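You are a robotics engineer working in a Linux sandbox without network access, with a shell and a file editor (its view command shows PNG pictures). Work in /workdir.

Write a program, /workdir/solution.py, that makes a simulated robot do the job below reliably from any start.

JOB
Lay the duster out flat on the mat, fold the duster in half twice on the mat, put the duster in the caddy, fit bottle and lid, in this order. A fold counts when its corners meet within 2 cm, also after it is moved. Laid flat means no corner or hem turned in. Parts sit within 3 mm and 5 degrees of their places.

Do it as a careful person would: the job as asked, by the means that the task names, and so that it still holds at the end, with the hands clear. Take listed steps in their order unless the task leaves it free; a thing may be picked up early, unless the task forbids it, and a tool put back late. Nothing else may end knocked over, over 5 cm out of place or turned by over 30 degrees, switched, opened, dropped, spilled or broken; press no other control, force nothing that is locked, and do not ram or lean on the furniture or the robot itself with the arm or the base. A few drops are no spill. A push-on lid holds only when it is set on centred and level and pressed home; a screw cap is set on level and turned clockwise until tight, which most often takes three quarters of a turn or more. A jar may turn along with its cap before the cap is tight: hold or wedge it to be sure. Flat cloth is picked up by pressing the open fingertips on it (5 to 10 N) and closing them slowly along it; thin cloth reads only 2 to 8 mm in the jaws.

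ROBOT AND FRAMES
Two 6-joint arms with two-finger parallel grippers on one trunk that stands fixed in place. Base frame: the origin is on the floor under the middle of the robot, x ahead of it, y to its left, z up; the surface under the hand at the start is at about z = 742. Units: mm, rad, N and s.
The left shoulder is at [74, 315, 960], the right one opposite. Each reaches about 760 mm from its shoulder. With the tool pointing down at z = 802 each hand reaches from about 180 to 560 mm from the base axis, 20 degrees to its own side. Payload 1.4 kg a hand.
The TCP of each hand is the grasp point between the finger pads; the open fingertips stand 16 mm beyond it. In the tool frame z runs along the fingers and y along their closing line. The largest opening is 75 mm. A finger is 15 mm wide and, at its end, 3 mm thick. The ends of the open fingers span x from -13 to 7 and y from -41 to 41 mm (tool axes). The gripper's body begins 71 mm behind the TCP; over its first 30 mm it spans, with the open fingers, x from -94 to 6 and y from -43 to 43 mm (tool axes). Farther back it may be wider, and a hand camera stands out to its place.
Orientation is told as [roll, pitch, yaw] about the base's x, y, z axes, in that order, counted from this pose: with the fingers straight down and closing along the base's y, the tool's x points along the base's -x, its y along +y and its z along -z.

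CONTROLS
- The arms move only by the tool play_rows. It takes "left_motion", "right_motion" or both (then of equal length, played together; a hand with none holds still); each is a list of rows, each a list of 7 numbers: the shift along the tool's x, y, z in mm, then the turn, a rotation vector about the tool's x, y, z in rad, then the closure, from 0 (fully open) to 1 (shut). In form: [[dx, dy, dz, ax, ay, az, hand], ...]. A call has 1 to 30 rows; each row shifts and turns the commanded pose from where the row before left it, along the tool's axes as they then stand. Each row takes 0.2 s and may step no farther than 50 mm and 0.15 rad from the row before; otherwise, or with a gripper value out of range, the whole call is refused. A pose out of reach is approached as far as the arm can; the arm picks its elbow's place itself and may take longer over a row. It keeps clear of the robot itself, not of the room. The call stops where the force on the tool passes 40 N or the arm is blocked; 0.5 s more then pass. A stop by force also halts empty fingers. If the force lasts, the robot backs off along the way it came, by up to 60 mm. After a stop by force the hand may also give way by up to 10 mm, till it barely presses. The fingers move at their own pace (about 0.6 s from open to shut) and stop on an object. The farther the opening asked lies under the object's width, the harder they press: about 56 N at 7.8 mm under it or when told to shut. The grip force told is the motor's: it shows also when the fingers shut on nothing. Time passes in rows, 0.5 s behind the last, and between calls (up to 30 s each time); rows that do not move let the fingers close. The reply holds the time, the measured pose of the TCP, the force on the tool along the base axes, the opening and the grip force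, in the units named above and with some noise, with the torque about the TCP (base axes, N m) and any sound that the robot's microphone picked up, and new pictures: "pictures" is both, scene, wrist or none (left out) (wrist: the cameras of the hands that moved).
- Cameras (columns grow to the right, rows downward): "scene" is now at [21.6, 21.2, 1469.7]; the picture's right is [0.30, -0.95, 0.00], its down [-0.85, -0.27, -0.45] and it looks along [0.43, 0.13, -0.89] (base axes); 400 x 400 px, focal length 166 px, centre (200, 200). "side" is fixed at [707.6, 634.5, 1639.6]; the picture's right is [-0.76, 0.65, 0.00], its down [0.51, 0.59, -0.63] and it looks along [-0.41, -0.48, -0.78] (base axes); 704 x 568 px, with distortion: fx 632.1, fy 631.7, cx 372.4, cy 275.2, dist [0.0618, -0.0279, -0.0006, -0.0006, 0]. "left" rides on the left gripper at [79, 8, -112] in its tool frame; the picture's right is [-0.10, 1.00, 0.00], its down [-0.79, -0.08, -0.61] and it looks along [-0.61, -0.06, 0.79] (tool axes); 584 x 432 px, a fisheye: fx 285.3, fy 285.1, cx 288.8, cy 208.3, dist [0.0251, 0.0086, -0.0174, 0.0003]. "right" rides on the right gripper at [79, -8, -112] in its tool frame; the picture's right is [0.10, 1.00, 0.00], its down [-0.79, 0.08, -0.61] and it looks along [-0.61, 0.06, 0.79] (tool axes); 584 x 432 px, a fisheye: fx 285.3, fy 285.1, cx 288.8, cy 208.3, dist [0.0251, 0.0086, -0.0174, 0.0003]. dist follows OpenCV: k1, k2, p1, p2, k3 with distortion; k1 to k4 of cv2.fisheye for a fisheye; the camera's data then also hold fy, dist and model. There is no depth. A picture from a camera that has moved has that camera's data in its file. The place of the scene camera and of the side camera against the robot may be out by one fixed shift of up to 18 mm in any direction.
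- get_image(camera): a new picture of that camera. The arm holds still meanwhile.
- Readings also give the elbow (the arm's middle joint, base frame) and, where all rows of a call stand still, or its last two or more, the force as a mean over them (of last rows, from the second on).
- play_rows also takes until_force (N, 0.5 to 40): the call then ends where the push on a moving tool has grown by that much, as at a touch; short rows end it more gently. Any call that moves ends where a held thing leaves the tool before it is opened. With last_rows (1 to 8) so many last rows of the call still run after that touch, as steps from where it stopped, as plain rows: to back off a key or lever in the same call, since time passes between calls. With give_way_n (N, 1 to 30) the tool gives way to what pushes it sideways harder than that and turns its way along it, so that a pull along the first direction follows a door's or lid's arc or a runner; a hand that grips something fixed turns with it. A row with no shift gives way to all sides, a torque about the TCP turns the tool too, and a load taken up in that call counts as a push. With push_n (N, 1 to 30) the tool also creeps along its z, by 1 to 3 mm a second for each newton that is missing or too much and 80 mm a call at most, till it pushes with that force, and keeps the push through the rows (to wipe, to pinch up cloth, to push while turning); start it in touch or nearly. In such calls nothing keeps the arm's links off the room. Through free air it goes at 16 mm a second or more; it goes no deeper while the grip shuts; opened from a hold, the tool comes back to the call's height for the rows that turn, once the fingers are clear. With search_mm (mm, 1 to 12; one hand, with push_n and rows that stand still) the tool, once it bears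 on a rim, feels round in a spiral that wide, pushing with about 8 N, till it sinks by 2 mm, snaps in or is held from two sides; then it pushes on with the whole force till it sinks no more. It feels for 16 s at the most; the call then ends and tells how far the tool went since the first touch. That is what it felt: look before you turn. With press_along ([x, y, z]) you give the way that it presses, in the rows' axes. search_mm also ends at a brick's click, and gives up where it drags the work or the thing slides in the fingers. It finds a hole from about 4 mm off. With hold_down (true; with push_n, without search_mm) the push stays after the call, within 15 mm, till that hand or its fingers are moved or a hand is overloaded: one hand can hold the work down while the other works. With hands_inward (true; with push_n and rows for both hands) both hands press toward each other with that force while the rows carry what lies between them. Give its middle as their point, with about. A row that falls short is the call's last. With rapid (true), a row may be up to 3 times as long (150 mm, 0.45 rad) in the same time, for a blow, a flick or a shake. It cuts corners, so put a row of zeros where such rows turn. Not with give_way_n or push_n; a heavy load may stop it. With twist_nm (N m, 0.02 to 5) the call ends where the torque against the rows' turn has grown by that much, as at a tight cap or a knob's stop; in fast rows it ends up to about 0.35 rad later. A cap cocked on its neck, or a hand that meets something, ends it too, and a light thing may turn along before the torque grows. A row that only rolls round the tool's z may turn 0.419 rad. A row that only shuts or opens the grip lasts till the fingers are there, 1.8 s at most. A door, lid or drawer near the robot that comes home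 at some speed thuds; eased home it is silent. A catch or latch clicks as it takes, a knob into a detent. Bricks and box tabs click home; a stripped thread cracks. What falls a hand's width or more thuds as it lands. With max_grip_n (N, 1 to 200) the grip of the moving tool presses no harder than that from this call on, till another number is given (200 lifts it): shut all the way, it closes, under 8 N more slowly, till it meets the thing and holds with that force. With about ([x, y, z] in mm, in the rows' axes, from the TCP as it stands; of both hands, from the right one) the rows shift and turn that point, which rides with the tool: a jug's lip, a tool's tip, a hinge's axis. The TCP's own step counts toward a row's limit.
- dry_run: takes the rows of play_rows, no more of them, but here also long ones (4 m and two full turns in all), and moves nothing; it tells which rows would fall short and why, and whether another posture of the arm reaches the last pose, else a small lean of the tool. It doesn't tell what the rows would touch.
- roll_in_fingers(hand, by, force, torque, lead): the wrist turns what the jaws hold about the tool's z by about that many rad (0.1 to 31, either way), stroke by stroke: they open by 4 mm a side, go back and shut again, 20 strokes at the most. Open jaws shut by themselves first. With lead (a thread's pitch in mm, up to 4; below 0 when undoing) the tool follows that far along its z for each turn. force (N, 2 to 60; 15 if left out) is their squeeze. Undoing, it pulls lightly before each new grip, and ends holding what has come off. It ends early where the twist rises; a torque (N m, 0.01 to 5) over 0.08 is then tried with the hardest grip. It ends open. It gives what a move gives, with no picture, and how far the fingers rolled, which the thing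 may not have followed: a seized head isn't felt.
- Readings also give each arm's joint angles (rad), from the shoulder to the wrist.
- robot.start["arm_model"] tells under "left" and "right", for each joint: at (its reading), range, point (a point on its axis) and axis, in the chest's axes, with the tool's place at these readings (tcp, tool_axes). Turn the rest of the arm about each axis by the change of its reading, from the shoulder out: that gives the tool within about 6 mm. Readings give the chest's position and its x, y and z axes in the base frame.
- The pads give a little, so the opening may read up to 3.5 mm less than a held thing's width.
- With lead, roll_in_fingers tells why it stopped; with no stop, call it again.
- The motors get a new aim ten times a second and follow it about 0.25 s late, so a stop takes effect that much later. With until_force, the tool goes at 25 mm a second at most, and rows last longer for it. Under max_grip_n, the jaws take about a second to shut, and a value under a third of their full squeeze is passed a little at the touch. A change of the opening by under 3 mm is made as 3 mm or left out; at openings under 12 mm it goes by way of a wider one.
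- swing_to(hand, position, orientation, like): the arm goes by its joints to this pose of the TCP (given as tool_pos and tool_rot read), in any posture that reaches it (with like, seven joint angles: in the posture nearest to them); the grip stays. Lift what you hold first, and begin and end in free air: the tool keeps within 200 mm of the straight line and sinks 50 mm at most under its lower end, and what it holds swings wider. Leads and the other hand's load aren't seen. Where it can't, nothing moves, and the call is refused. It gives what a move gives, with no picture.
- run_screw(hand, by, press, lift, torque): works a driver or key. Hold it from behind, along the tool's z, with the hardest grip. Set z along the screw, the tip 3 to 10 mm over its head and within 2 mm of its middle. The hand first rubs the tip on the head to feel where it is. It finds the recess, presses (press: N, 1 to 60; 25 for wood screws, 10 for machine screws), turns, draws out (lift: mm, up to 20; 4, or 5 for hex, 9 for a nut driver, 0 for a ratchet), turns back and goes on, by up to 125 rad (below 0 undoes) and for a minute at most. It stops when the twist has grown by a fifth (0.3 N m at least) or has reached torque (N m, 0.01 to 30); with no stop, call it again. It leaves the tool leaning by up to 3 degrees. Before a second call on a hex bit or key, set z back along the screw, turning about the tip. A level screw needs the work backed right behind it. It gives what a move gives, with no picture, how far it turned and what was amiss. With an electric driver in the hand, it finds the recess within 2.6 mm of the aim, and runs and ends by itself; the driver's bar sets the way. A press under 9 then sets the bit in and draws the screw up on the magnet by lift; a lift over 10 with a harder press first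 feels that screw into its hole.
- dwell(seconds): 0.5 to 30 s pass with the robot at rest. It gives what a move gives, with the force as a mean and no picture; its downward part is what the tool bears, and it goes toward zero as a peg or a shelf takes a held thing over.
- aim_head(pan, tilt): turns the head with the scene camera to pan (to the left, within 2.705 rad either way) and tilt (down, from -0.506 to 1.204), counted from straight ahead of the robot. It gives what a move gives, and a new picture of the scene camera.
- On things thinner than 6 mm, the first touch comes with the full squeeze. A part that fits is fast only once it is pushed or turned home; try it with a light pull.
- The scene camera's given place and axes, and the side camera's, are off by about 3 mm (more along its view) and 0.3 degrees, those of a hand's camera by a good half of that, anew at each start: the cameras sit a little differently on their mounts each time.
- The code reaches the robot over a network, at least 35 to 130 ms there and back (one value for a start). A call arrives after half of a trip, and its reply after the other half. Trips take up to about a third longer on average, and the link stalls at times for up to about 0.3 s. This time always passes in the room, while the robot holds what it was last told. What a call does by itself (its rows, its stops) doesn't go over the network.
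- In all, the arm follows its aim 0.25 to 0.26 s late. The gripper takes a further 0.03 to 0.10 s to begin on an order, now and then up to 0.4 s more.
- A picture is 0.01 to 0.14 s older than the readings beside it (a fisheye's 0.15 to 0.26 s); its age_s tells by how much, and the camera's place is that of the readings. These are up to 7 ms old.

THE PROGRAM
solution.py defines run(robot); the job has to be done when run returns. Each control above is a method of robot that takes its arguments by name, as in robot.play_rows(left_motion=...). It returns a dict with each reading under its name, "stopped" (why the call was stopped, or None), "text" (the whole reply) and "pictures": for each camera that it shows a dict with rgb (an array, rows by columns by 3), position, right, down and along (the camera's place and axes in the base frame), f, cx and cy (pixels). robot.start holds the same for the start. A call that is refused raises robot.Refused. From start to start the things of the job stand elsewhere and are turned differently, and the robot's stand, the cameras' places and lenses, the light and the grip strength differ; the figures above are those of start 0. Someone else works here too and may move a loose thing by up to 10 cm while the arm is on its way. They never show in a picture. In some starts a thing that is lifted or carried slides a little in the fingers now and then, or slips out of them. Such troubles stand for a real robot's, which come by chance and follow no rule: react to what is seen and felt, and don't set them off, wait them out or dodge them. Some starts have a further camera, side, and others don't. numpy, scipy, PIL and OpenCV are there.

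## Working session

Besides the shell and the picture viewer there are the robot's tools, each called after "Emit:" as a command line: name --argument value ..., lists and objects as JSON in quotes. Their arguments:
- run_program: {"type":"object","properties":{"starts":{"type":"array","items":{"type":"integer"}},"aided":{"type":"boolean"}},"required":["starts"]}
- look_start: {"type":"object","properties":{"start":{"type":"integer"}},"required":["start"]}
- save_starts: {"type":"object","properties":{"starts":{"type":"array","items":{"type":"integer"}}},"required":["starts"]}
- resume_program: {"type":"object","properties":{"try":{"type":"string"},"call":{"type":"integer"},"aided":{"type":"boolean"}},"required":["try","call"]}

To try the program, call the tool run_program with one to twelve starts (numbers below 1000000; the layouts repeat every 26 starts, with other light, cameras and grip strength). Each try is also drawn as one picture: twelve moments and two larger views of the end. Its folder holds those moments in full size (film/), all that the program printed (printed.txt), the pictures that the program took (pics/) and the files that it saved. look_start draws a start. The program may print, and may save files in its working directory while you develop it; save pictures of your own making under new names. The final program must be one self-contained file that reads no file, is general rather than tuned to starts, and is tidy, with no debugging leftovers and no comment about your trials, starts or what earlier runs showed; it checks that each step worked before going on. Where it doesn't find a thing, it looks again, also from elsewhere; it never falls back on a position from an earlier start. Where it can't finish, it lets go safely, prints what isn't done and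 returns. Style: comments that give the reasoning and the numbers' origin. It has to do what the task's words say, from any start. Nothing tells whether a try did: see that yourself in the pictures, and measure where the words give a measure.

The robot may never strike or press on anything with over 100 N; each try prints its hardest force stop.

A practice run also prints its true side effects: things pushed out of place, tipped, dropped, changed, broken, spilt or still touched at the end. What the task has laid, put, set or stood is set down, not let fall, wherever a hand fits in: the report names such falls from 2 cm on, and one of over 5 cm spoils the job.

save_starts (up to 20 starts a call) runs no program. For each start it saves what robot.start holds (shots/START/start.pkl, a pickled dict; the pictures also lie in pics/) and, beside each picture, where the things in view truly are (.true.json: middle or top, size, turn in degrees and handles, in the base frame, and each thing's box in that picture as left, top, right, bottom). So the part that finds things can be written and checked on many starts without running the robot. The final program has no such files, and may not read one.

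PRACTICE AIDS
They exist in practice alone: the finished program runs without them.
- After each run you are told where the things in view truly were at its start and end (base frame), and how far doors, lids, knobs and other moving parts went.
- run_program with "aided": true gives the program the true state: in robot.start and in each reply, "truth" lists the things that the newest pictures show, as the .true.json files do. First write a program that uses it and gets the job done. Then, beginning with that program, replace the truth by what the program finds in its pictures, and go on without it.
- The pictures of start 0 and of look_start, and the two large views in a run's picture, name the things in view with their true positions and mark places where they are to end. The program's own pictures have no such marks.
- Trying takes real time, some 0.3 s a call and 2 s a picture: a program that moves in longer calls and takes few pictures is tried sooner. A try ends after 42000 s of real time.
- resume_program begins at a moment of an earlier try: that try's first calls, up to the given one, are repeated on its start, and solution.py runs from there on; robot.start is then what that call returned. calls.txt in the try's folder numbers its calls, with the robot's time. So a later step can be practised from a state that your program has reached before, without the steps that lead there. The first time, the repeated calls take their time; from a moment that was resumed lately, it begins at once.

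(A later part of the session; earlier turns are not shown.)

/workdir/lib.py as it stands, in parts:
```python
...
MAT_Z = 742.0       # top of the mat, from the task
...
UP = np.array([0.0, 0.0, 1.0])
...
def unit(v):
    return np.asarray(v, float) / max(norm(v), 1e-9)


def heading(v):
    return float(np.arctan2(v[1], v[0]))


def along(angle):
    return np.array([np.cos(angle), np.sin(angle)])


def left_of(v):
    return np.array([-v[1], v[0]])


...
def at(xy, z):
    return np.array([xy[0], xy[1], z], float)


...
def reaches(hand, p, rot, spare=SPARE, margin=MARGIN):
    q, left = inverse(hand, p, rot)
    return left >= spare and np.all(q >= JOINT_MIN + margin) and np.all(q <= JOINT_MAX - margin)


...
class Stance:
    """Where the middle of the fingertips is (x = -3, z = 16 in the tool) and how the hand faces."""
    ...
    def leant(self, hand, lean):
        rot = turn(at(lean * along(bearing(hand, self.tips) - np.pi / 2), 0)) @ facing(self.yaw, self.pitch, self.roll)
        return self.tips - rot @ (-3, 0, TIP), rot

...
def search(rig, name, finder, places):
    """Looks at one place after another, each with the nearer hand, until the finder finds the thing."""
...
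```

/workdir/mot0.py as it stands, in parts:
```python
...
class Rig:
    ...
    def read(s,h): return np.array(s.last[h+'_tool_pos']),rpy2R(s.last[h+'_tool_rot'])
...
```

```bash
cd /workdir; cat src/p01_geometry.py
```

```text
import re
from itertools import permutations, product

import cv2
import numpy as np
from scipy import ndimage
from scipy.optimize import least_squares, lsq_linear
from scipy.spatial.transform import Rotation

# ----------------------------------------------------------------------------
# Geometry and kinematics (mm, rad)
# ----------------------------------------------------------------------------

MAT_Z = 742.0       # top of the mat, from the task
TABLE_Z = 740.0     # the mat is 2 mm thick
MAT_HALF = 210.0    # the mat is 420 mm square
TIP = 16.0          # the fingertips stand this far beyond the TCP
OPENING = 75.0
UP = np.array([0.0, 0.0, 1.0])
FINGERS_DOWN = np.diag([-1.0, 1.0, -1.0])   # tool axes at roll = pitch = yaw = 0
SIDE = {"left": 1, "right": -1}
OTHER = {"left": "right", "right": "left"}

# Joint ranges of robot.start["arm_model"] (its third joint is locked and left
# out), less a margin for the friction lead that is added to every command.
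JOINT_MIN = np.array([-2.50, -1.45, 0.60, -1.49, 0.10, -2.025])   # the elbow is straight at 0.24
JOINT_MAX = np.array([2.50, 2.00, 2.95, 1.49, 3.04, 2.025])
SPARE, MARGIN = 14.0, 0.07      # of reach and of each joint's range, as the true arm differs by some mm and degrees


class Failed(Exception):
    """A step cannot be finished; the text says why."""


class Knocked(Failed):
    """The robot stopped a move because the arm met something or lost its load."""


def turn(vector):
    return cv2.Rodrigues(np.array(vector, float))[0]


def turn_vector(matrix):
    return Rotation.from_matrix(matrix).as_rotvec()


def norm(v):
    return float(np.linalg.norm(v))


def unit(v):
    return np.asarray(v, float) / max(norm(v), 1e-9)


def heading(v):
    return float(np.arctan2(v[1], v[0]))


def along(angle):
    return np.array([np.cos(angle), np.sin(angle)])


def left_of(v):
    return np.array([-v[1], v[0]])


def wrap(angle, period=2 * np.pi):
    return (angle + period / 2) % period - period / 2


def at(xy, z):
    return np.array([xy[0], xy[1], z], float)


def ramp(value, bad, good):
    """0 at `bad` and beyond, 1 at `good` and beyond."""
    return np.clip((value - bad) / (good - bad), 0, 1)


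def cross2(a, b):
    return a[..., 0] * b[..., 1] - a[..., 1] * b[..., 0]


def arm_base(hand):
    """Where the first joint's upright axis passes the shoulder's height."""
    return np.array([60.0, 300.0 * SIDE[hand], 960.0])


def forward(hand, q):
    """TCP, tool axes, and a point and the axis of each joint.

    The link lengths are the distances between the axes in arm_model."""
    s = SIDE[hand]
    links = [((0, 0, 0), (0, 0, -s), q[0]),
             ((20, 0, 0), (0, 1, 0), q[1]),
             ((0, 0, 264), (0, 1, 0), q[2] - np.pi / 2),
             ((245, 0, 60), (0, 1, 0), q[3]),
             ((74, 0, 0), (0, 0, s), q[4] - np.pi / 2),
             ((0, 0, 0), (-s, 0, 0), q[5])]
    p, rot, points, axes = arm_base(hand), np.eye(3), [], []
    for offset, axis, angle in links:
        p = p + rot @ offset
        points.append(p)
        axes.append(rot @ axis)
        rot = rot @ turn(np.multiply(axis, angle))
    tool = rot @ np.array([[0, 0, 1], [0, 1, 0], [-1, 0, 0]])
    return p + rot @ (166.3, 0, -44), tool, np.array(points), np.array(axes)


def inverse(hand, p, rot):
    """Joint angles (elbow up) and the reach in mm that is left to spare."""
    s = SIDE[hand]
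    wrist = p - 44 * rot[:, 0] - 166.3 * rot[:, 2] - arm_base(hand)
    azimuth = heading(wrist)
    out = at(along(azimuth), 0)
    across = np.array([-out[1], out[0], 0.0])
    z = rot[:, 2]
    pitch = np.arctan2(-z[2], z @ out)
    r = np.hypot(*wrist[:2]) - 20 - 74 * np.cos(pitch)
    h = wrist[2] + 74 * np.sin(pitch)
    upper, fore, span = 264.0, np.hypot(245, 60), np.hypot(r, h)
    bend = np.arccos(np.clip((span**2 - upper**2 - fore**2) / (2 * upper * fore), -1, 1))
    shoulder = np.arctan2(r, h) - np.arctan2(fore * np.sin(bend), upper + fore * np.cos(bend))
    elbow = bend + np.arctan2(60, 245)
    x0 = -np.sin(pitch) * out - np.cos(pitch) * UP
    y0 = np.array([z[1] * x0[2] - z[2] * x0[1], z[2] * x0[0] - z[0] * x0[2], z[0] * x0[1] - z[1] * x0[0]])
    roll = np.arctan2(rot[:, 0] @ y0, rot[:, 0] @ x0)
    q = [-s * azimuth, shoulder, elbow, pitch - shoulder - elbow + np.pi / 2,
         np.pi / 2 + s * np.arcsin(np.clip(z @ across, -1, 1)), -s * roll]
    return np.array(q), upper + fore - span


def reaches(hand, p, rot, spare=SPARE, margin=MARGIN):
    q, left = inverse(hand, p, rot)
    return left >= spare and np.all(q >= JOINT_MIN + margin) and np.all(q <= JOINT_MAX - margin)


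# Balls that cover a hand, as x, y, z in the tool's axes and radius: from the task's
# figures for the fingers, body and camera, and the pictures for the rest.
HAND_BALLS = np.array([(-8, 0, -22, 24), (-24, 0, -55, 38), (-44, 0, -88, 52), (-44, 52, -80, 26),
                       (-44, -52, -80, 26), (-80, 29, -86, 21), (-80, -29, -86, 21), (-8, 29, -86, 21), (-8, -29, -86, 21),
                       (-44, 0, -135, 40), (35, 0, -118, 22), (84, 0, -116, 24)], float)
FINGER_BALLS = np.array([(-3, 30, 0, 22), (-3, -30, 0, 22), (-25, 44, -45, 26), (-25, -44, -45, 26)], float)   # open


def balls(hand, q):
    """Balls that cover the hand, wrist and arm at these joint angles: x, y, z, radius."""
    p, rot, points, axes = forward(hand, q)
    shoulder, elbow, wrist, last = points[1:5]
    arm = [last, last + 62 * SIDE[hand] * axes[4]] + [*np.linspace(wrist, elbow, 5), (shoulder + elbow) / 2, shoulder]
    radii = [44, 44, 52, 62, 64, 74, 76, 44, 44]    # the forearm is cranked, so it needs larger ones
    return np.vstack([np.c_[p + HAND_BALLS[:, :3] @ rot.T, HAND_BALLS[:, 3]], np.c_[arm, radii]])


def gap(a, b):
    """The least distance between two sets of balls."""
    return float((np.linalg.norm(a[:, None, :3] - b[:, :3], axis=2) - a[:, None, 3] - b[:, 3]).min())


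def body_gap(hand, q):
    """How clear an arm keeps of its own shoulder and of the beam that carries it.

    The robot cuts a move short of these; the sizes are fitted to where dry_run says so."""
    p, rot = forward(hand, q)[:2]
    shape = np.vstack([np.c_[p + FINGER_BALLS[:, :3] @ rot.T, FINGER_BALLS[:, 3]], balls(hand, q)])
    beam = np.hypot(np.maximum(shape[:, 0] - 175, 0), np.maximum(shape[:, 2] - 870, 0)) - shape[:, 3]
    return min(beam[:-1].min(), gap(shape[:len(FINGER_BALLS) + len(HAND_BALLS)], shape[-2:]) - 22)


def bearing(hand, p):
    return heading(np.asarray(p)[:2] - arm_base(hand)[:2])


def facing(yaw, pitch=0.0, roll=0.0):
    """Fingers down, closing across the heading `yaw`, then swung forward by `pitch` and to the left by `roll`.

    The hand's camera is at the back and looks along that heading."""
    return turn(yaw * UP) @ turn([0, -pitch, 0]) @ turn([roll, 0, 0]) @ FINGERS_DOWN


class Stance:
    """Where the middle of the fingertips is (x = -3, z = 16 in the tool) and how the hand faces."""

    def __init__(self, tips, yaw, pitch=0.0, roll=0.0):
        self.tips, self.yaw, self.pitch, self.roll = np.array(tips, float), float(yaw), float(pitch), float(roll)

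    def moved(self, shift):
        return Stance(self.tips + shift, self.yaw, self.pitch, self.roll)

    def raised_to(self, z):
        return self.moved((z - self.tips[2]) * UP)

    def swung(self, way):
        """The fingers swung further toward this level direction, by its length in rad."""
        ahead = along(self.yaw)
        return Stance(self.tips, self.yaw, self.pitch + way @ ahead, self.roll + way @ left_of(ahead))

    def pointing(self):
        return facing(self.yaw, self.pitch, self.roll)[:, 2]

    def leant(self, hand, lean):
        rot = turn(at(lean * along(bearing(hand, self.tips) - np.pi / 2), 0)) @ facing(self.yaw, self.pitch, self.roll)
        return self.tips - rot @ (-3, 0, TIP), rot

    def lean(self, hand):
        """How far the hand must swing away from its shoulder to get there; None if it cannot."""
        for high in np.arange(0, 1.75, 0.1):
            if reaches(hand, *self.leant(hand, high)):
                low = max(high - 0.1, 0)
                for _ in range(5 if high else 0):
                    middle = (low + high) / 2
                    low, high = (low, middle) if reaches(hand, *self.leant(hand, middle)) else (middle, high)
                return high
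        return None

    def eased(self, hand):
        """Turned back about the fingers where the last joint would pass its end stop."""
        stance = self
        for _ in range(3):
            p, rot = stance.leant(hand, 0)
            last = inverse(hand, p, rot)[0][5]
            if abs(last) <= 1.954:
                break
            rot = rot @ turn(SIDE[hand] * (last - np.clip(last, -1.95, 1.95)) * UP)
            stance = stance_of(self.tips - rot @ (-3, 0, TIP), rot)
        return stance

    def pose(self, hand):
        """The tool's pose; for a place that is too far, or too near the robot, at the nearest one that will do."""
        stance = self.eased(hand)
        for _ in range(20):
            pose = stance.leant(hand, 0)
            if inverse(hand, *pose)[1] < SPARE:
                pose = stance.leant(hand, stance.lean(hand) or 0)
            if not reaches(hand, *pose):
                pose = within_range(hand, *pose)
            lacking = -body_gap(hand, inverse(hand, *pose)[0]) if stance.tips[0] < 380 else 0
            if lacking <= 0:
                break
            stance = stance.moved((lacking + 1, 0, 0))
        return pose


def within_range(hand, p, rot):
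    """The nearest pose that the joints allow. The fingertips' place goes first: 1 mm of it counts as 3 degrees."""
    low, high = np.maximum(JOINT_MIN + MARGIN, (-3, -3, 0.72, -3, -3, -3)), JOINT_MAX - MARGIN    # that elbow leaves SPARE
    q, tips = np.clip(inverse(hand, p, rot)[0], low, high), p + rot @ (-3, 0, TIP)
    for _ in range(8):
        place, tool, points, axes = forward(hand, q)
        place = place + tool @ (-3, 0, TIP)
        error, slope = np.r_[tips - place, 20 * turn_vector(rot @ tool.T)], np.vstack([np.cross(axes, place - points).T, 20 * axes.T])
        step = lsq_linear(slope, error, (np.maximum(low - q, -0.25), np.minimum(high - q, 0.25)), method="bvls").x
        q = q + step
        if norm(step) < 0.003:
            break
    return forward(hand, q)[:2]


def backed(pose, distance):
    return pose[0] - distance * pose[1][:, 2], pose[1]


def stance_of(p, rot):
    yaw, back, roll = Rotation.from_matrix(rot @ FINGERS_DOWN).as_euler("ZYX")
    return Stance(p + rot @ (-3, 0, TIP), yaw, -back, roll)


def poses_of(stances):
    return {hand: stance.pose(hand) for hand, stance in stances.items()}


def angles_of(poses):
    return {hand: inverse(hand, *pose)[0] for hand, pose in poses.items()}


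def wrist_yaw(hand, tips, yaw, most=1.8):
    """The yaw nearest to `yaw` that the last joint allows at this place."""
    home = bearing(hand, tips)
    return home + float(np.clip(wrap(yaw - home), -most, most))
```

```bash
cd /workdir; cat > t91.py <<'E'
import sys,re,glob,ast,numpy as np
for d in sorted(glob.glob('runs/050_start*')+glob.glob('runs/047_start*')+glob.glob('runs/046_start*')):
    L=open(d+'/dev.txt').read().split('\n')
    for i,l in enumerate(L):
        m=re.search(r'doubling .*origin \[(.*?)\] way \[(.*?)\]',l)
        if m: o=np.array(m[1].split(),float); w=np.array(m[2].split(),float)/100
        m=re.search(r'AT (\w+) moving (\[.*?\]) (\[\[.*?\]\]) static (\[\[.*?\]\]) A (\[\[.*?\]\]) B (\[\[.*?\]\])',l)
        if m and m[1]=='before': b=np.array(ast.literal_eval(m[3])); A0=ast.literal_eval(m[5])[0]
        if m and m[1]=='laid': B=ast.literal_eval(m[6])[0]
        if m and m[1]=='astride': err=re.search(r'err (\[.*?\])',l); err=err and err[1]
        if m and m[1]=='after':
            mv,st=[np.array(ast.literal_eval(m[k])) for k in (3,4)]
            f=re.search(r'size \[(.*?)\] at \[(.*?)\]',L[i+1]); sz=np.array(f[1].split(),float); c=np.array(f[2].split(),float)
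            apex=(c-o)@w-sz[0]/2
            print(d[5:],'apex %.0f'%apex,'sum mean %.0f'%(mv[:,0].mean()+st[:,0].mean()-2*apex),'off %.0f'%(mv[:,0].mean()-st[:,0].mean()),'apex-static %.0f'%(st[:,0].mean()-apex),'mv-B %.0f'%(mv[:,0].mean()-B[0]),'A0',A0,'err',err)
E
python3 t91.py; grep -h "STATE 1" runs/050_start*/dev.txt | tr '\n' ' '; grep -H "STATE [01]" runs/050_start*/dev.txt | sed 's/runs.050_start//; s/.dev.txt//' | tr '\n' ' '; cat x2.py
```

```text
046_start50 apex 149 sum mean 284 off 13 apex-static 135 mv-B 24 A0 [19, 132, 8] err [-2.0, 1.0, -5.0]
047_start62 apex 157 sum mean 285 off 5 apex-static 140 mv-B 20 A0 [25, 129, 8] err [1.0, 0.0, -2.0]
047_start63 apex 151 sum mean 268 off 8 apex-static 130 mv-B 22 A0 [24, 129, 10] err [2.0, 3.0, -2.0]
047_start66 apex 151 sum mean 293 off 20 apex-static 136 mv-B 34 A0 [22, 131, 11] err [1.0, -1.0, 1.0]
047_start67 apex 146 sum mean 206 off -48 apex-static 127 mv-B -30 A0 [22, 118, 12] err [-0.0, -1.0, 2.0]
047_start70 apex 151 sum mean 269 off 2 apex-static 134 mv-B 14 A0 [16, 134, 13] err [-0.0, -0.0, -0.0]
047_start72 apex 160 sum mean 282 off 15 apex-static 133 mv-B 26 A0 [22, 135, 8] err [-4.0, 1.0, -7.0]
050_start74 apex 146 sum mean 265 off -18 apex-static 141 mv-B 16 A0 [32, 137, 12] err [1.0, 0.0, 0.0]
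050_start75 apex 153 sum mean 280 off -16 apex-static 148 mv-B 22 A0 [20, 128, 15] err [-6.0, 3.0, -11.0]
050_start77 apex 143 sum mean 293 off 9 apex-static 142 mv-B 38 A0 [23, 134, 13] err [-3.0, 2.0, -9.0]
050_start78 apex 153 sum mean 265 off -11 apex-static 138 mv-B 8 A0 [30, 134, 6] err [-1.0, 0.0, -1.0]
050_start78 apex 146 sum mean 289 off -8 apex-static 148 mv-B 28 A0 [24, 133, 11] err [1.0, 0.0, -1.0]
050_start79 apex 151 sum mean 248 off 18 apex-static 115 mv-B 44 A0 [13, 132, 11] err [1.0, 0.0, 0.0]
050_start80 apex 142 sum mean 268 off 48 apex-static 110 mv-B 30 A0 [27, 137, 8] err [-7.0, 0.0, -11.0]
050_start82 apex 118 sum mean 256 off -12 apex-static 134 mv-B 7 A0 [17, 134, 4] err [-1.0, 2.0, -3.0]
050_start84 apex 126 sum mean 270 off -10 apex-static 140 mv-B 16 A0 [24, 134, 5] err [2.0, -0.0, 0.0]
050_start85 apex 145 sum mean 283 off -3 apex-static 143 mv-B 27 A0 [19, 136, 8] err [1.0, 1.0, 1.0]
[319 693s] STATE 1_319 [345 729s] STATE 1_345 [271 588s] STATE 1_271 [177 409s] STATE 1_177 [383 836s] STATE 1_383 [174 385s] STATE 1_174 [172 384s] STATE 1_172 [413 881s] STATE 1_413 [206 464s] STATE 1_206 [201 458s] STATE 1_201 [251 556s] STATE 1_251 74:[294 643s] STATE 0_294 74:[319 693s] STATE 1_319 75:[320 682s] STATE 0_320 75:[345 729s] STATE 1_345 77:[245 532s] STATE 0_245 77:[271 588s] STATE 1_271 78:[151 355s] STATE 0_151 78:[177 409s] STATE 1_177 78:[357 782s] STATE 0_357 78:[383 836s] STATE 1_383 79:[148 328s] STATE 0_148 79:[174 385s] STATE 1_174 80:[147 328s] STATE 0_147 80:[172 384s] STATE 1_172 80:[387 826s] STATE 0_387 80:[413 881s] STATE 1_413 81:[244 516s] STATE 0_244 82:[180 408s] STATE 0_180 82:[206 464s] STATE 1_206 84:[175 409s] STATE 0_175 84:[201 458s] STATE 1_201 85:[225 500s] STATE 0_225 85:[251 556s] STATE 1_251 def resumed(robot, path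, span):
    rig = load_state(path, robot); rig.take(robot.start); DEV['rig'] = rig; DEV['t'] = robot.start['t']; DEV['limit'] = DEV['t']+span
    DEV['side'] = not os.getcwd().startswith('/tmp/mock'); return rig
def run(robot):
    robot = Spy(robot); DEV['V'] = dict(smooth=1)
    try:
        rig = resumed(robot, '/workdir/runs/047_start70/state_2_153.pkl', 130)
        DEV['resume'] = Square((370.5, -26.3), -0.40, (75.5, 74.7)); DEV['once'] = 1
        stow_duster(rig)
    except TimeUp: say('TIME UP')
    except Failed as f: say('FAILED', f)
```

```bash
cd /workdir; cat src/p07_pinching.py | sed -n 1,140p; cat mres2.py; cat build.sh
```

```text
# ----------------------------------------------------------------------------
# Pinching the duster
# ----------------------------------------------------------------------------

PRESS = 6.0         # N; the task says 5 to 10
HELD = 0.9          # empty jaws read 0, one doubled layer about 1.6 mm
# Ways to pinch a corner, closing along one of its hems: how far the jaws' middle is along
# that hem and in from it, and their opening. The next is tried when one gets no hold.
PINCHES = [(25, 15, 42), (30, 17, 46), (39, 16, 44)]
PITCHES = sorted(np.arange(-0.5, 0.81, 0.1), key=abs)


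def survey(rig, hands, square, distance=420):
    """Looks at the duster where it should be, and again from elsewhere if part of it is hidden; None if it is not on the mat."""
    duster, views = None, []
    for _ in range(3):
        views += look_at(rig, hands, spread_over(square, MAT_Z), distance, unlike=views)
        try:
            duster = Duster(views[-len(hands):], rig.mat.centre)
        except Failed:
            square, distance = rig.mat, 480
            continue
        if duster.unseen < 15 or len(hands) == 1:
            break
        square = Square(duster.centre, 0, np.abs(duster.border - duster.centre).max())
    return duster


def stance_at(rig, hand, tips, yaw, pitches=PITCHES):
    """The most upright way to set both fingertips down at this place and yaw, or None.

    Far places need the hand swung forward, which works only when it faces away from its shoulder."""
    for pitch in pitches:
        # A swung hand stands on one edge of its fingers, which should be the one at this place.
        stance = Stance(tips + at(5 * np.clip(pitch / 0.15, -1, 1) * along(yaw), 6 * abs(np.sin(pitch))), yaw, pitch)
        pose = stance.leant(hand, 0)
        if (reaches(hand, *pose, spare=20) and reaches(hand, *stance.moved(25 * UP).leant(hand, 0))
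                and rig.room_gap(hand, inverse(hand, *pose)[0]) > 0):
            return stance
    return None


def stances_at(rig, hand, tips, yaws, pitches=PITCHES):
    """Ways to set both fingertips down at this place at about one of these yaws, as (cost, stance), the best first."""
    found, home = [], bearing(hand, tips)
    wanted = wrap(np.array(yaws) - home)
    for yaw in {*np.clip(wanted[:, None] + (0, 0.2, -0.2, 0.45, -0.45, 0.8, -0.8), -1.8, 1.8).ravel()}:
        stance = stance_at(rig, hand, tips, home + yaw, pitches)
        if stance:
            found.append((2.5 * np.abs(yaw - wanted).min() + 0.8 * abs(stance.pitch), stance))
    return sorted(found, key=lambda f: f[0])


class Grip:
    """A hand's way of pinching the duster by a spot of its outline.

    The hand shifts by `draw` while the jaws shut, so that the finger on the
    side of the duster's body stays put and only the other one gathers cloth."""

    def __init__(self, spot, stance, bite, draw, cost, layers=0):
        self.spot, self.bite, self.cost = spot, bite, cost
        self.draw = float(draw @ left_of(along(stance.yaw)))
        # With one finger on the mat and one on so many layers, the hand is rolled to touch with both.
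        self.step = 2.0 * layers * np.sign(self.draw)
        self.stance = Stance(stance.tips + layers * UP, stance.yaw, stance.pitch, np.arcsin(self.step / bite))

    def shift(self, stance):
        return at(self.draw * left_of(along(stance.yaw)), 0)

    def shut(self):
        return self.stance.moved(self.shift(self.stance))

    def over(self, height):
        """A swung hand comes down along its fingers."""
        return self.stance.moved(at(-max(self.stance.pitch, 0) * max(height - 12, 0) * along(self.stance.yaw), height))

    def approach(self):
        return self.over(75).moved(at(-12 * along(self.stance.yaw), 0))

    def overhang(self, way):
        """How far the spot lies beyond the shut jaws in this direction, as the cloth lay."""
        return float((self.spot.tip - self.shut().tips)[:2] @ way)


def grips_at(rig, hand, spot, offset, closing, bite, drawn=False, cost=0.0, layers=0):
    """Grips at an offset from the spot that close along a direction, the best first."""
    tips = at(spot.tip[:2] + offset, MAT_Z)
    if any(box.distance(tips) < bite / 2 + 8 for box, _ in rig.room.values()):
        return []
    return [Grip(spot, stance, bite, drawn * bite / 2 * closing, cost + more, layers)
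            for more, stance in stances_at(rig, hand, tips, heading(closing) + np.array([-0.5, 0.5]) * np.pi)]


def spot_grips(rig, hand, spot, style=0, toward=None):
    """Grips for a corner or a point of a hem, the best first; `toward` is the way to the other hand.

    The weave bends easily only along the hems, so the jaws close along one: if they can,
    across the way to the other hand, as the ridge in them would else run on as a long pleat."""
    reach, inset, bite = PINCHES[style]
    if not isinstance(spot, Corner):
        return grips_at(rig, hand, spot, -inset * spot.out, left_of(spot.out), bite)
    if spot.angle < 1.1:    # several layers rolled to a point
        return grips_at(rig, hand, spot, -32 * spot.out, left_of(spot.out), 45)
    grips = []
    for way, run, side in zip(spot.ways, spot.runs, (1, -1)):
        offset = (reach + inset * max(1 / np.tan(spot.angle), 0)) * way + side * inset * left_of(way)
        cost = 0.6 * ramp(run, 70, 30) + (0 if toward is None else 2.5 * abs(way @ unit(toward)))
        grips += grips_at(rig, hand, spot, offset, way, bite, drawn=True, cost=cost)
    return sorted(grips, key=lambda grip: grip.cost)


def grips_gap(rig, grips):
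    """The least clearance on the way down to these grips and while they shut."""
    return rig.stance_gap(*({hand: stage(grip) for hand, grip in grips.items()}
                            for stage in (Grip.approach, lambda grip: grip.stance, Grip.shut)))


def holding(rig):
    return [hand for hand, arm in rig.arms.items() if arm.grip and arm.closure == 1 and HELD < arm.width < 24]


def find_again(view, spot):
    """How far from where it was seen before a close look shows the spot; None if the duster is not there."""
    sighting, shifts = Sighting(view, spot.tip, 90), []
    if isinstance(spot, Corner):
        for other in sighting.corners:
            point, miss = meeting((spot.eye, other.eye), (spot.tip, other.tip))
            level = view.on_plane(view.project(other.tip), spot.tip[2])[0]
            # Two looks from much the same side don't tell the height.
            crossed = norm(np.cross(unit(point - spot.eye), unit(point - other.eye))) > 0.35
            tip = point if crossed and miss < 5 and MAT_Z - 4 < point[2] < MAT_Z + 40 else level
            if other.out @ spot.out > 0.6 and norm(tip[:2] - spot.tip[:2]) < 24:
                shifts.append(at(tip - spot.tip, 0))
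    elif not spot.raised:
        steps = np.arange(-20.0, 21.0)
        cells = sighting.cell(spot.tip[:2] + np.outer(steps, spot.out))
        cloth = sighting.cloth[cells]
        edges = np.flatnonzero(cloth[:-1] & ~cloth[1:] & ~sighting.blind[cells][1:])
"""mock resume: python3 mres.py START statefile x y yaw"""
import sys,os,numpy as np,mock
from mock import *
n=int(sys.argv[1]); d='/tmp/mock_res'; os.system(f'rm -rf {d}; mkdir {d}'); m=Mock(n); os.chdir(d)
G={'__name__':'sol'}; exec(compile(open('/workdir/solution.py').read(),'/workdir/solution.py','exec'),G)
rig=G['load_state'](sys.argv[2],None); m.mat=Square(rig.mat.centre,rig.mat.yaw,210)
for h,a in rig.arms.items(): m.pose[h]=a.sent
m.k=5; b=Square([float(x) for x in sys.argv[3:5]],float(sys.argv[5]),(int(sys.argv[6]) if len(sys.argv)>6 else 72,73)); m.poly=b.corners(); m.own=np.c_[m.poly[[3,3,3,3]],[744]*4]; m.T['duster']['own_corners']=m.own.tolist(); m.start.update(m.reply(pictures=m.start['pictures']))
L=G['load_state']
def load(p,r):
    rig=L(p,r)
    for a in rig.arms.values(): a.calibration=G['Calibration'](a.hand); a.calibration.mean[:]=0; a.calibration.cov*=1e-6
    return rig
G['load_state']=load; G['find_caddy']=lambda *a:G['Square'](m.T['caddyT']['top'],0,96.3)
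G['run'](m); os.system(r"grep -v 'view\|  tips' dev.txt | cut -c1-220")
#!/bin/bash
cd /workdir
cat src/p[0-9]*.py | grep -v '#DEV$' > lib.py
if [ "$1" = dev ]; then cat src/p[0-9]*.py src/dev.py $2 > solution.py; else cp lib.py solution.py; fi
python3 -c "import ast;ast.parse(open('solution.py').read());ast.parse(open('lib.py').read())"
```

```bash
cd /workdir; grep -h "doubling" runs/050_start*/dev.txt runs/047_start*/dev.txt | cut -c1-140; cat > t92.py <<'E'
from lib import *
from scipy.optimize import minimize
# best orientation of B about a point: closing normal to the flap, pointing in the plane
for origin,way in (((590,105),2.98),((600,108),3.06),((585,103),2.97),((617,100),3.0)):
    way=along(way); across=left_of(way); d=at(unit(way+across),0); n=at(unit(way-across),0); o=at(origin,MAT_Z)
    for name,(pd,pn,z) in dict(old=(35,0,15),cap=(62,-4,32),fin=(33,22,36)).items():
        tips=o+pd*d+pn*n+z*UP; best=[]
        for off in np.arange(0,0.9,0.05):
          for pitch in (0.4,0.55,0.7,0.85):
            for roll in (-0.3,-0.15,0,0.15,0.3):
                s=Stance(tips,heading(d)+off,pitch,roll)
                if reaches('left',*s.leant('left',0)):
                    rot=s.leant('left',0)[1]; best.append((round(float(np.arccos(abs(rot[:,1]@n))),2),round(off,2),pitch,roll))
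        print(origin,name,[min([b for b in best if b[2]==p],default=None) for p in (0.4,0.55,0.7,0.85)])
E
python3 t92.py 2>&1 | sed 's/np.float64//g'
```

```text
[319 693s] doubling right cost 2.18 lean (0.9, 0, 0.55) origin [616.7  34.1] way [-96.2  27.4]
[345 729s] doubling right cost 2.48 lean (0.9, 0, 0.55) origin [585.3  99.5] way [-99.   14.3]
[271 588s] doubling right cost 3.19 lean (0.75, 0.15, 0.4) origin [587.3 106. ] way [-98.9  14.8]
[177 409s] doubling right cost 2.52 lean (0.9, 0, 0.55) origin [600.7  95.8] way [-98.2  19.1]
[383 836s] doubling right cost 2.49 lean (0.9, 0, 0.55) origin [589.7 101.2] way [-98.7  16.1]
[174 385s] doubling right cost 2.38 lean (0.75, 0.15, 0.55) origin [600.9  32.8] way [-96.6  26. ]
[172 384s] doubling right cost 2.03 lean (0.75, 0.15, 0.55) origin [596.7 108.3] way [-99.7   7.9]
[413 881s] doubling right cost 1.83 lean (0.9, 0, 0.55) origin [591.6 106.5] way [-99.1  13.1]
[206 464s] doubling right cost 2.09 lean (0.75, 0.15, 0.55) origin [584.8 102.8] way [-98.5  17. ]
[201 458s] doubling right cost 1.88 lean (0.9, 0, 0.55) origin [596.4 102.4] way [-98.4  17.9]
[251 556s] doubling right cost 2.36 lean (0.75, 0, 0.55) origin [586.  103.2] way [-98.7  16.4]
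[240 536s] doubling right cost 2.12 lean (0.9, 0, 0.55) origin [602.6 100.7] way [-99.1  13.4]
[259 554s] doubling right cost 2.71 lean (0.9, 0, 0.7) origin [649.2  26.5] way [-95.5  29.5]
[292 646s] doubling right cost 2.86 lean (0.75, 0.3, 0.7) origin [609.4  31.6] way [-95.8  28.5]
[119 262s] doubling right cost 2.79 lean (0.75, 0.15, 0.7) origin [612.4 -22.9] way [-95.6  29.2]
[404 883s] doubling right cost 2.29 lean (0.75, 0.15, 0.55) origin [609.2  36.7] way [-98.2  18.6]
[177 397s] doubling right cost 2.54 lean (0.9, 0, 0.55) origin [603.7 103.2] way [-98.4  17.8]
[124 262s] doubling right cost 2.54 lean (0.75, 0.15, 0.7) origin [610.8 -14.9] way [-95.6  29.3]
[170 371s] doubling right cost 2.16 lean (0.9, 0, 0.55) origin [605.3 107.7] way [-98.8  15.6]
[421 901s] doubling right cost 2.26 lean (0.75, 0.15, 0.55) origin [611.5  79. ] way [-98.3  18.5]
(590, 105) old [(0.42, (0.2), 0.4, 0.3), (0.44, (0.2), 0.55, 0.3), (0.54, (0.3), 0.7, 0.3), (0.65, (0.4), 0.85, 0.3)]
(590, 105) cap [(0.34, (0.25), 0.4, 0.15), (0.44, (0.2), 0.55, 0.3), (0.45, (0.2), 0.7, 0.3), (0.56, (0.3), 0.85, 0.3)]
(590, 105) fin [(0.34, (0.25), 0.4, 0.15), (0.48, (0.25), 0.55, 0.3), (0.54, (0.3), 0.7, 0.3), (0.61, (0.35), 0.85, 0.3)]
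(600, 108) old [(0.35, (0.1), 0.4, 0.3), (0.44, (0.2), 0.55, 0.3), (0.54, (0.3), 0.7, 0.3), (0.61, (0.35), 0.85, 0.3)]
(600, 108) cap [(0.32, (0.05), 0.4, 0.3), (0.36, (0.1), 0.55, 0.3), (0.45, (0.2), 0.7, 0.3), (0.56, (0.3), 0.85, 0.3)]
(600, 108) fin [(0.38, (0.15), 0.4, 0.3), (0.44, (0.2), 0.55, 0.3), (0.5, (0.25), 0.7, 0.3), (0.56, (0.3), 0.85, 0.3)]
(585, 103) old [(0.42, (0.2), 0.4, 0.3), (0.48, (0.25), 0.55, 0.3), (0.54, (0.3), 0.7, 0.3), (0.65, (0.4), 0.85, 0.3)]
(585, 103) cap [(0.29, (0.2), 0.4, 0.15), (0.44, (0.2), 0.55, 0.3), (0.45, (0.2), 0.7, 0.3), (0.56, (0.3), 0.85, 0.3)]
(585, 103) fin [(0.34, (0.25), 0.4, 0.15), (0.45, (0.35), 0.55, 0.15), (0.54, (0.3), 0.7, 0.3), (0.61, (0.35), 0.85, 0.3)]
(617, 100) old [(0.46, (0.25), 0.4, 0.3), (0.61, (0.4), 0.55, 0.3), (0.68, (0.45), 0.7, 0.3), (0.75, (0.5), 0.85, 0.3)]
(617, 100) cap [(0.38, (0.15), 0.4, 0.3), (0.52, (0.3), 0.55, 0.3), (0.59, (0.35), 0.7, 0.3), (0.65, (0.4), 0.85, 0.3)]
(617, 100) fin [(0.42, (0.2), 0.4, 0.3), (0.52, (0.3), 0.55, 0.3), (0.63, (0.4), 0.7, 0.3), (0.7, (0.45), 0.85, 0.3)]
```

```bash
cd /workdir; for r in 035 036; do python3 pv.py $r 5 50 'near|take_hems|lifted_side' 'doubling' 5 360; cp v/a.png v/b$r.png; done; python3 -c "
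import cv2,numpy as np
cv2.imwrite('v/a.png',np.vstack([cv2.imread('v/b035.png'),cv2.imread('v/b036.png')]))"; grep -h "AT " runs/036_start50/dev.txt | cut -c1-200
```

```text
[27 323s] AT before moving [0, 3] [[0, 3, 3], [2, 4, 5]] static [[298, 4, 1], [299, 1, 4]] A [[17, 136, 14]] B [[47, -46, 75]] w 2.10 45.80 F 
[32 329s] AT lifted moving [0, 3] [[9, -1, 28], [25, -12, 30]] static [[297, 3, 1], [298, 1, 4]] A [[91, 62, 113]] B [[45, -47, 74]] w 2.10 45.80 F  [[9, 0, 28]]
[38 339s] AT astride moving [0, 3] [[13, -2, 25], [58, 4, 1]] static [[297, 3, 1], [298, 1, 4]] A [[92, 62, 113]] B [[30, 19, 29]] w 2.10 45.80 F  [22.2 17.3] err [1.0, -1.0, -1.0] cost 1.23 level -0.
[39 342s] AT shut moving [0, 3] [[18, 0, 19], [47, -5, 18]] static [[297, 3, 1], [298, 1, 4]] A [[92, 62, 113]] B [[32, 19, 25]] w 2.10 1.80 F 
[42 347s] AT top moving [0, 3] [[156, -1, 121], [215, 50, 30]] static [[291, 1, 1], [292, -2, 4]] A [[156, 131, 120]] B [[155, 26, 115]] w 2.10 1.80 F ([6.0, -0.0, -0.0], [1.0, 1.0, -3.0]) 1 [[291, -1
[47 356s] AT laid moving [0, 3] [[281, -6, 23], [233, 66, 3]] static [[291, 1, 1], [292, -2, 4]] A [[270, 129, 20]] B [[275, 21, 18]] w 2.10 1.80 F ([-2.0, -0.0, -5.0], [-1.0, -4.0, 2.0])
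[53 371s] AT after moving [0, 3] [[281, 2, 8], [233, 66, 3]] static [[291, 0, 1], [292, -2, 5]] A [[121, 73, 171]] B [[183, 49, 168]] w 0.00 0.00 F 
```

View /workdir/v/a.png

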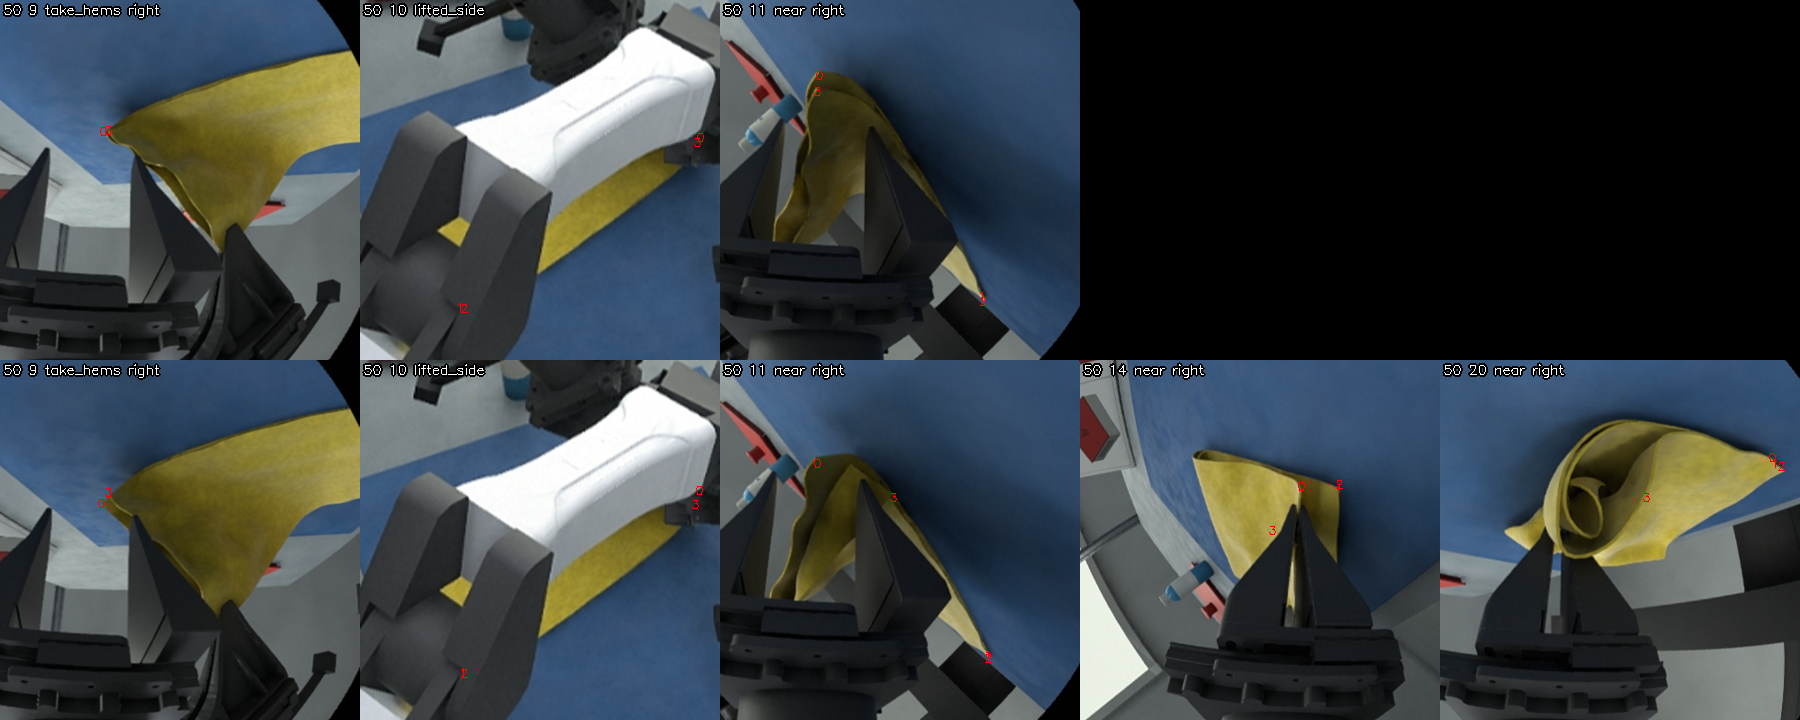

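```bash
cd /workdir; cat > t92.py <<'E'
from lib import *
for origin,way in (((590,105),2.98),((600,108),3.06),((617,34),2.86),((612,-23),2.85)):
    way=along(way); across=left_of(way); d=at(unit(way+across),0); n=at(unit(way-across),0); o=at(origin,MAT_Z)
    print(origin)
    for roll in (-0.15,0,0.15,0.3):
        row=[]
        for pitch in (0.25,0.4,0.55,0.7):
            for off in np.arange(0,1.2,0.05):
                ss=[Stance(o+pd*d+pn*n+z*UP,heading(d)+off,pitch,roll) for pd,pn,z in ((62,-2,32),(35,19,32))]
                if all(reaches('left',*s.leant('left',0),spare=10,margin=.05) for s in ss):
                    rot=ss[0].leant('left',0)[1]; row.append('p%.2f off %.2f askew %.2f'%(pitch,off,np.arccos(abs(rot[:,1]@n)))); break
        print('  roll',roll,row)
E
python3 t92.py; grep -h "AT \|FAIL" runs/035_start50/dev.txt | cut -c1-250
```

```text
(590, 105)
  roll -0.15 ['p0.55 off 1.10 askew 1.03', 'p0.70 off 1.05 askew 0.96']
  roll 0 ['p0.25 off 1.15 askew 1.15', 'p0.40 off 0.80 askew 0.80', 'p0.55 off 0.75 askew 0.75', 'p0.70 off 0.75 askew 0.75']
  roll 0.15 ['p0.25 off 0.20 askew 0.28', 'p0.40 off 0.25 askew 0.34', 'p0.55 off 0.40 askew 0.49', 'p0.70 off 0.45 askew 0.56']
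  roll 0.3 ['p0.25 off 0.15 askew 0.37', 'p0.40 off 0.20 askew 0.42', 'p0.55 off 0.25 askew 0.48', 'p0.70 off 0.25 askew 0.50']
(600, 108)
  roll -0.15 ['p0.55 off 1.15 askew 1.08', 'p0.70 off 1.00 askew 0.91']
  roll 0 ['p0.40 off 0.90 askew 0.90', 'p0.55 off 0.75 askew 0.75', 'p0.70 off 0.75 askew 0.75']
  roll 0.15 ['p0.25 off 0.10 askew 0.20', 'p0.40 off 0.30 askew 0.38', 'p0.55 off 0.40 askew 0.49', 'p0.70 off 0.45 askew 0.56']
  roll 0.3 ['p0.25 off 0.10 askew 0.34', 'p0.40 off 0.10 askew 0.35', 'p0.55 off 0.15 askew 0.40', 'p0.70 off 0.20 askew 0.45']
(617, 34)
  roll -0.15 []
  roll 0 ['p0.70 off 1.15 askew 1.15']
  roll 0.15 ['p0.40 off 1.10 askew 1.16', 'p0.55 off 0.90 askew 0.98', 'p0.70 off 0.85 askew 0.95']
  roll 0.3 ['p0.25 off 0.20 askew 0.40', 'p0.40 off 0.40 askew 0.58', 'p0.55 off 0.50 askew 0.70', 'p0.70 off 0.55 askew 0.77']
(612, -23)
  roll -0.15 []
  roll 0 []
  roll 0.15 ['p0.55 off 1.15 askew 1.23', 'p0.70 off 0.95 askew 1.05']
  roll 0.3 ['p0.40 off 0.75 askew 0.90', 'p0.55 off 0.65 askew 0.84', 'p0.70 off 0.65 askew 0.87']
[27 320s] AT before moving [0, 3] [[1, 4, 2], [2, 5, 5]] static [[298, -1, 5], [300, 5, 1]] A [[18, 137, 15]] B [[46, -52, 74]] w 2.10 47.90
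[33 328s] AT lifted moving [0, 3] [[9, -2, 19], [18, -7, 23]] static [[296, 0, 5], [297, 6, 1]] A [[96, 56, 102]] B [[43, -50, 76]] w 2.10 47.90 [[7, 2, 17]]
[39 338s] AT astride moving [0, 3] [[6, 2, 17], [11, 4, 22]] static [[296, 0, 5], [297, 6, 1]] A [[96, 55, 103]] B [[41, 31, 27]] w 2.10 47.90 [40.1 20.9] err [-1.0, -0.0, -1.0] cost 1.14 level -0.02 askew 0.60
[40 340s] AT shut moving [0, 3] [[11, -2, 18], [21, -5, 18]] static [[294, -2, 4], [297, 4, 1]] A [[95, 55, 103]] B [[40, 30, 27]] w 2.10 2.40
[43 346s] AT top moving [0, 3] [[162, 23, 126], [179, 25, 133]] static [[291, -2, 4], [293, 3, 1]] A [[128, 139, 130]] B [[180, 67, 119]] w 2.10 2.40 1 [[292, -1, 2]]
[46 356s] FAILED left hand out of reach, approached as far as the arm can
```

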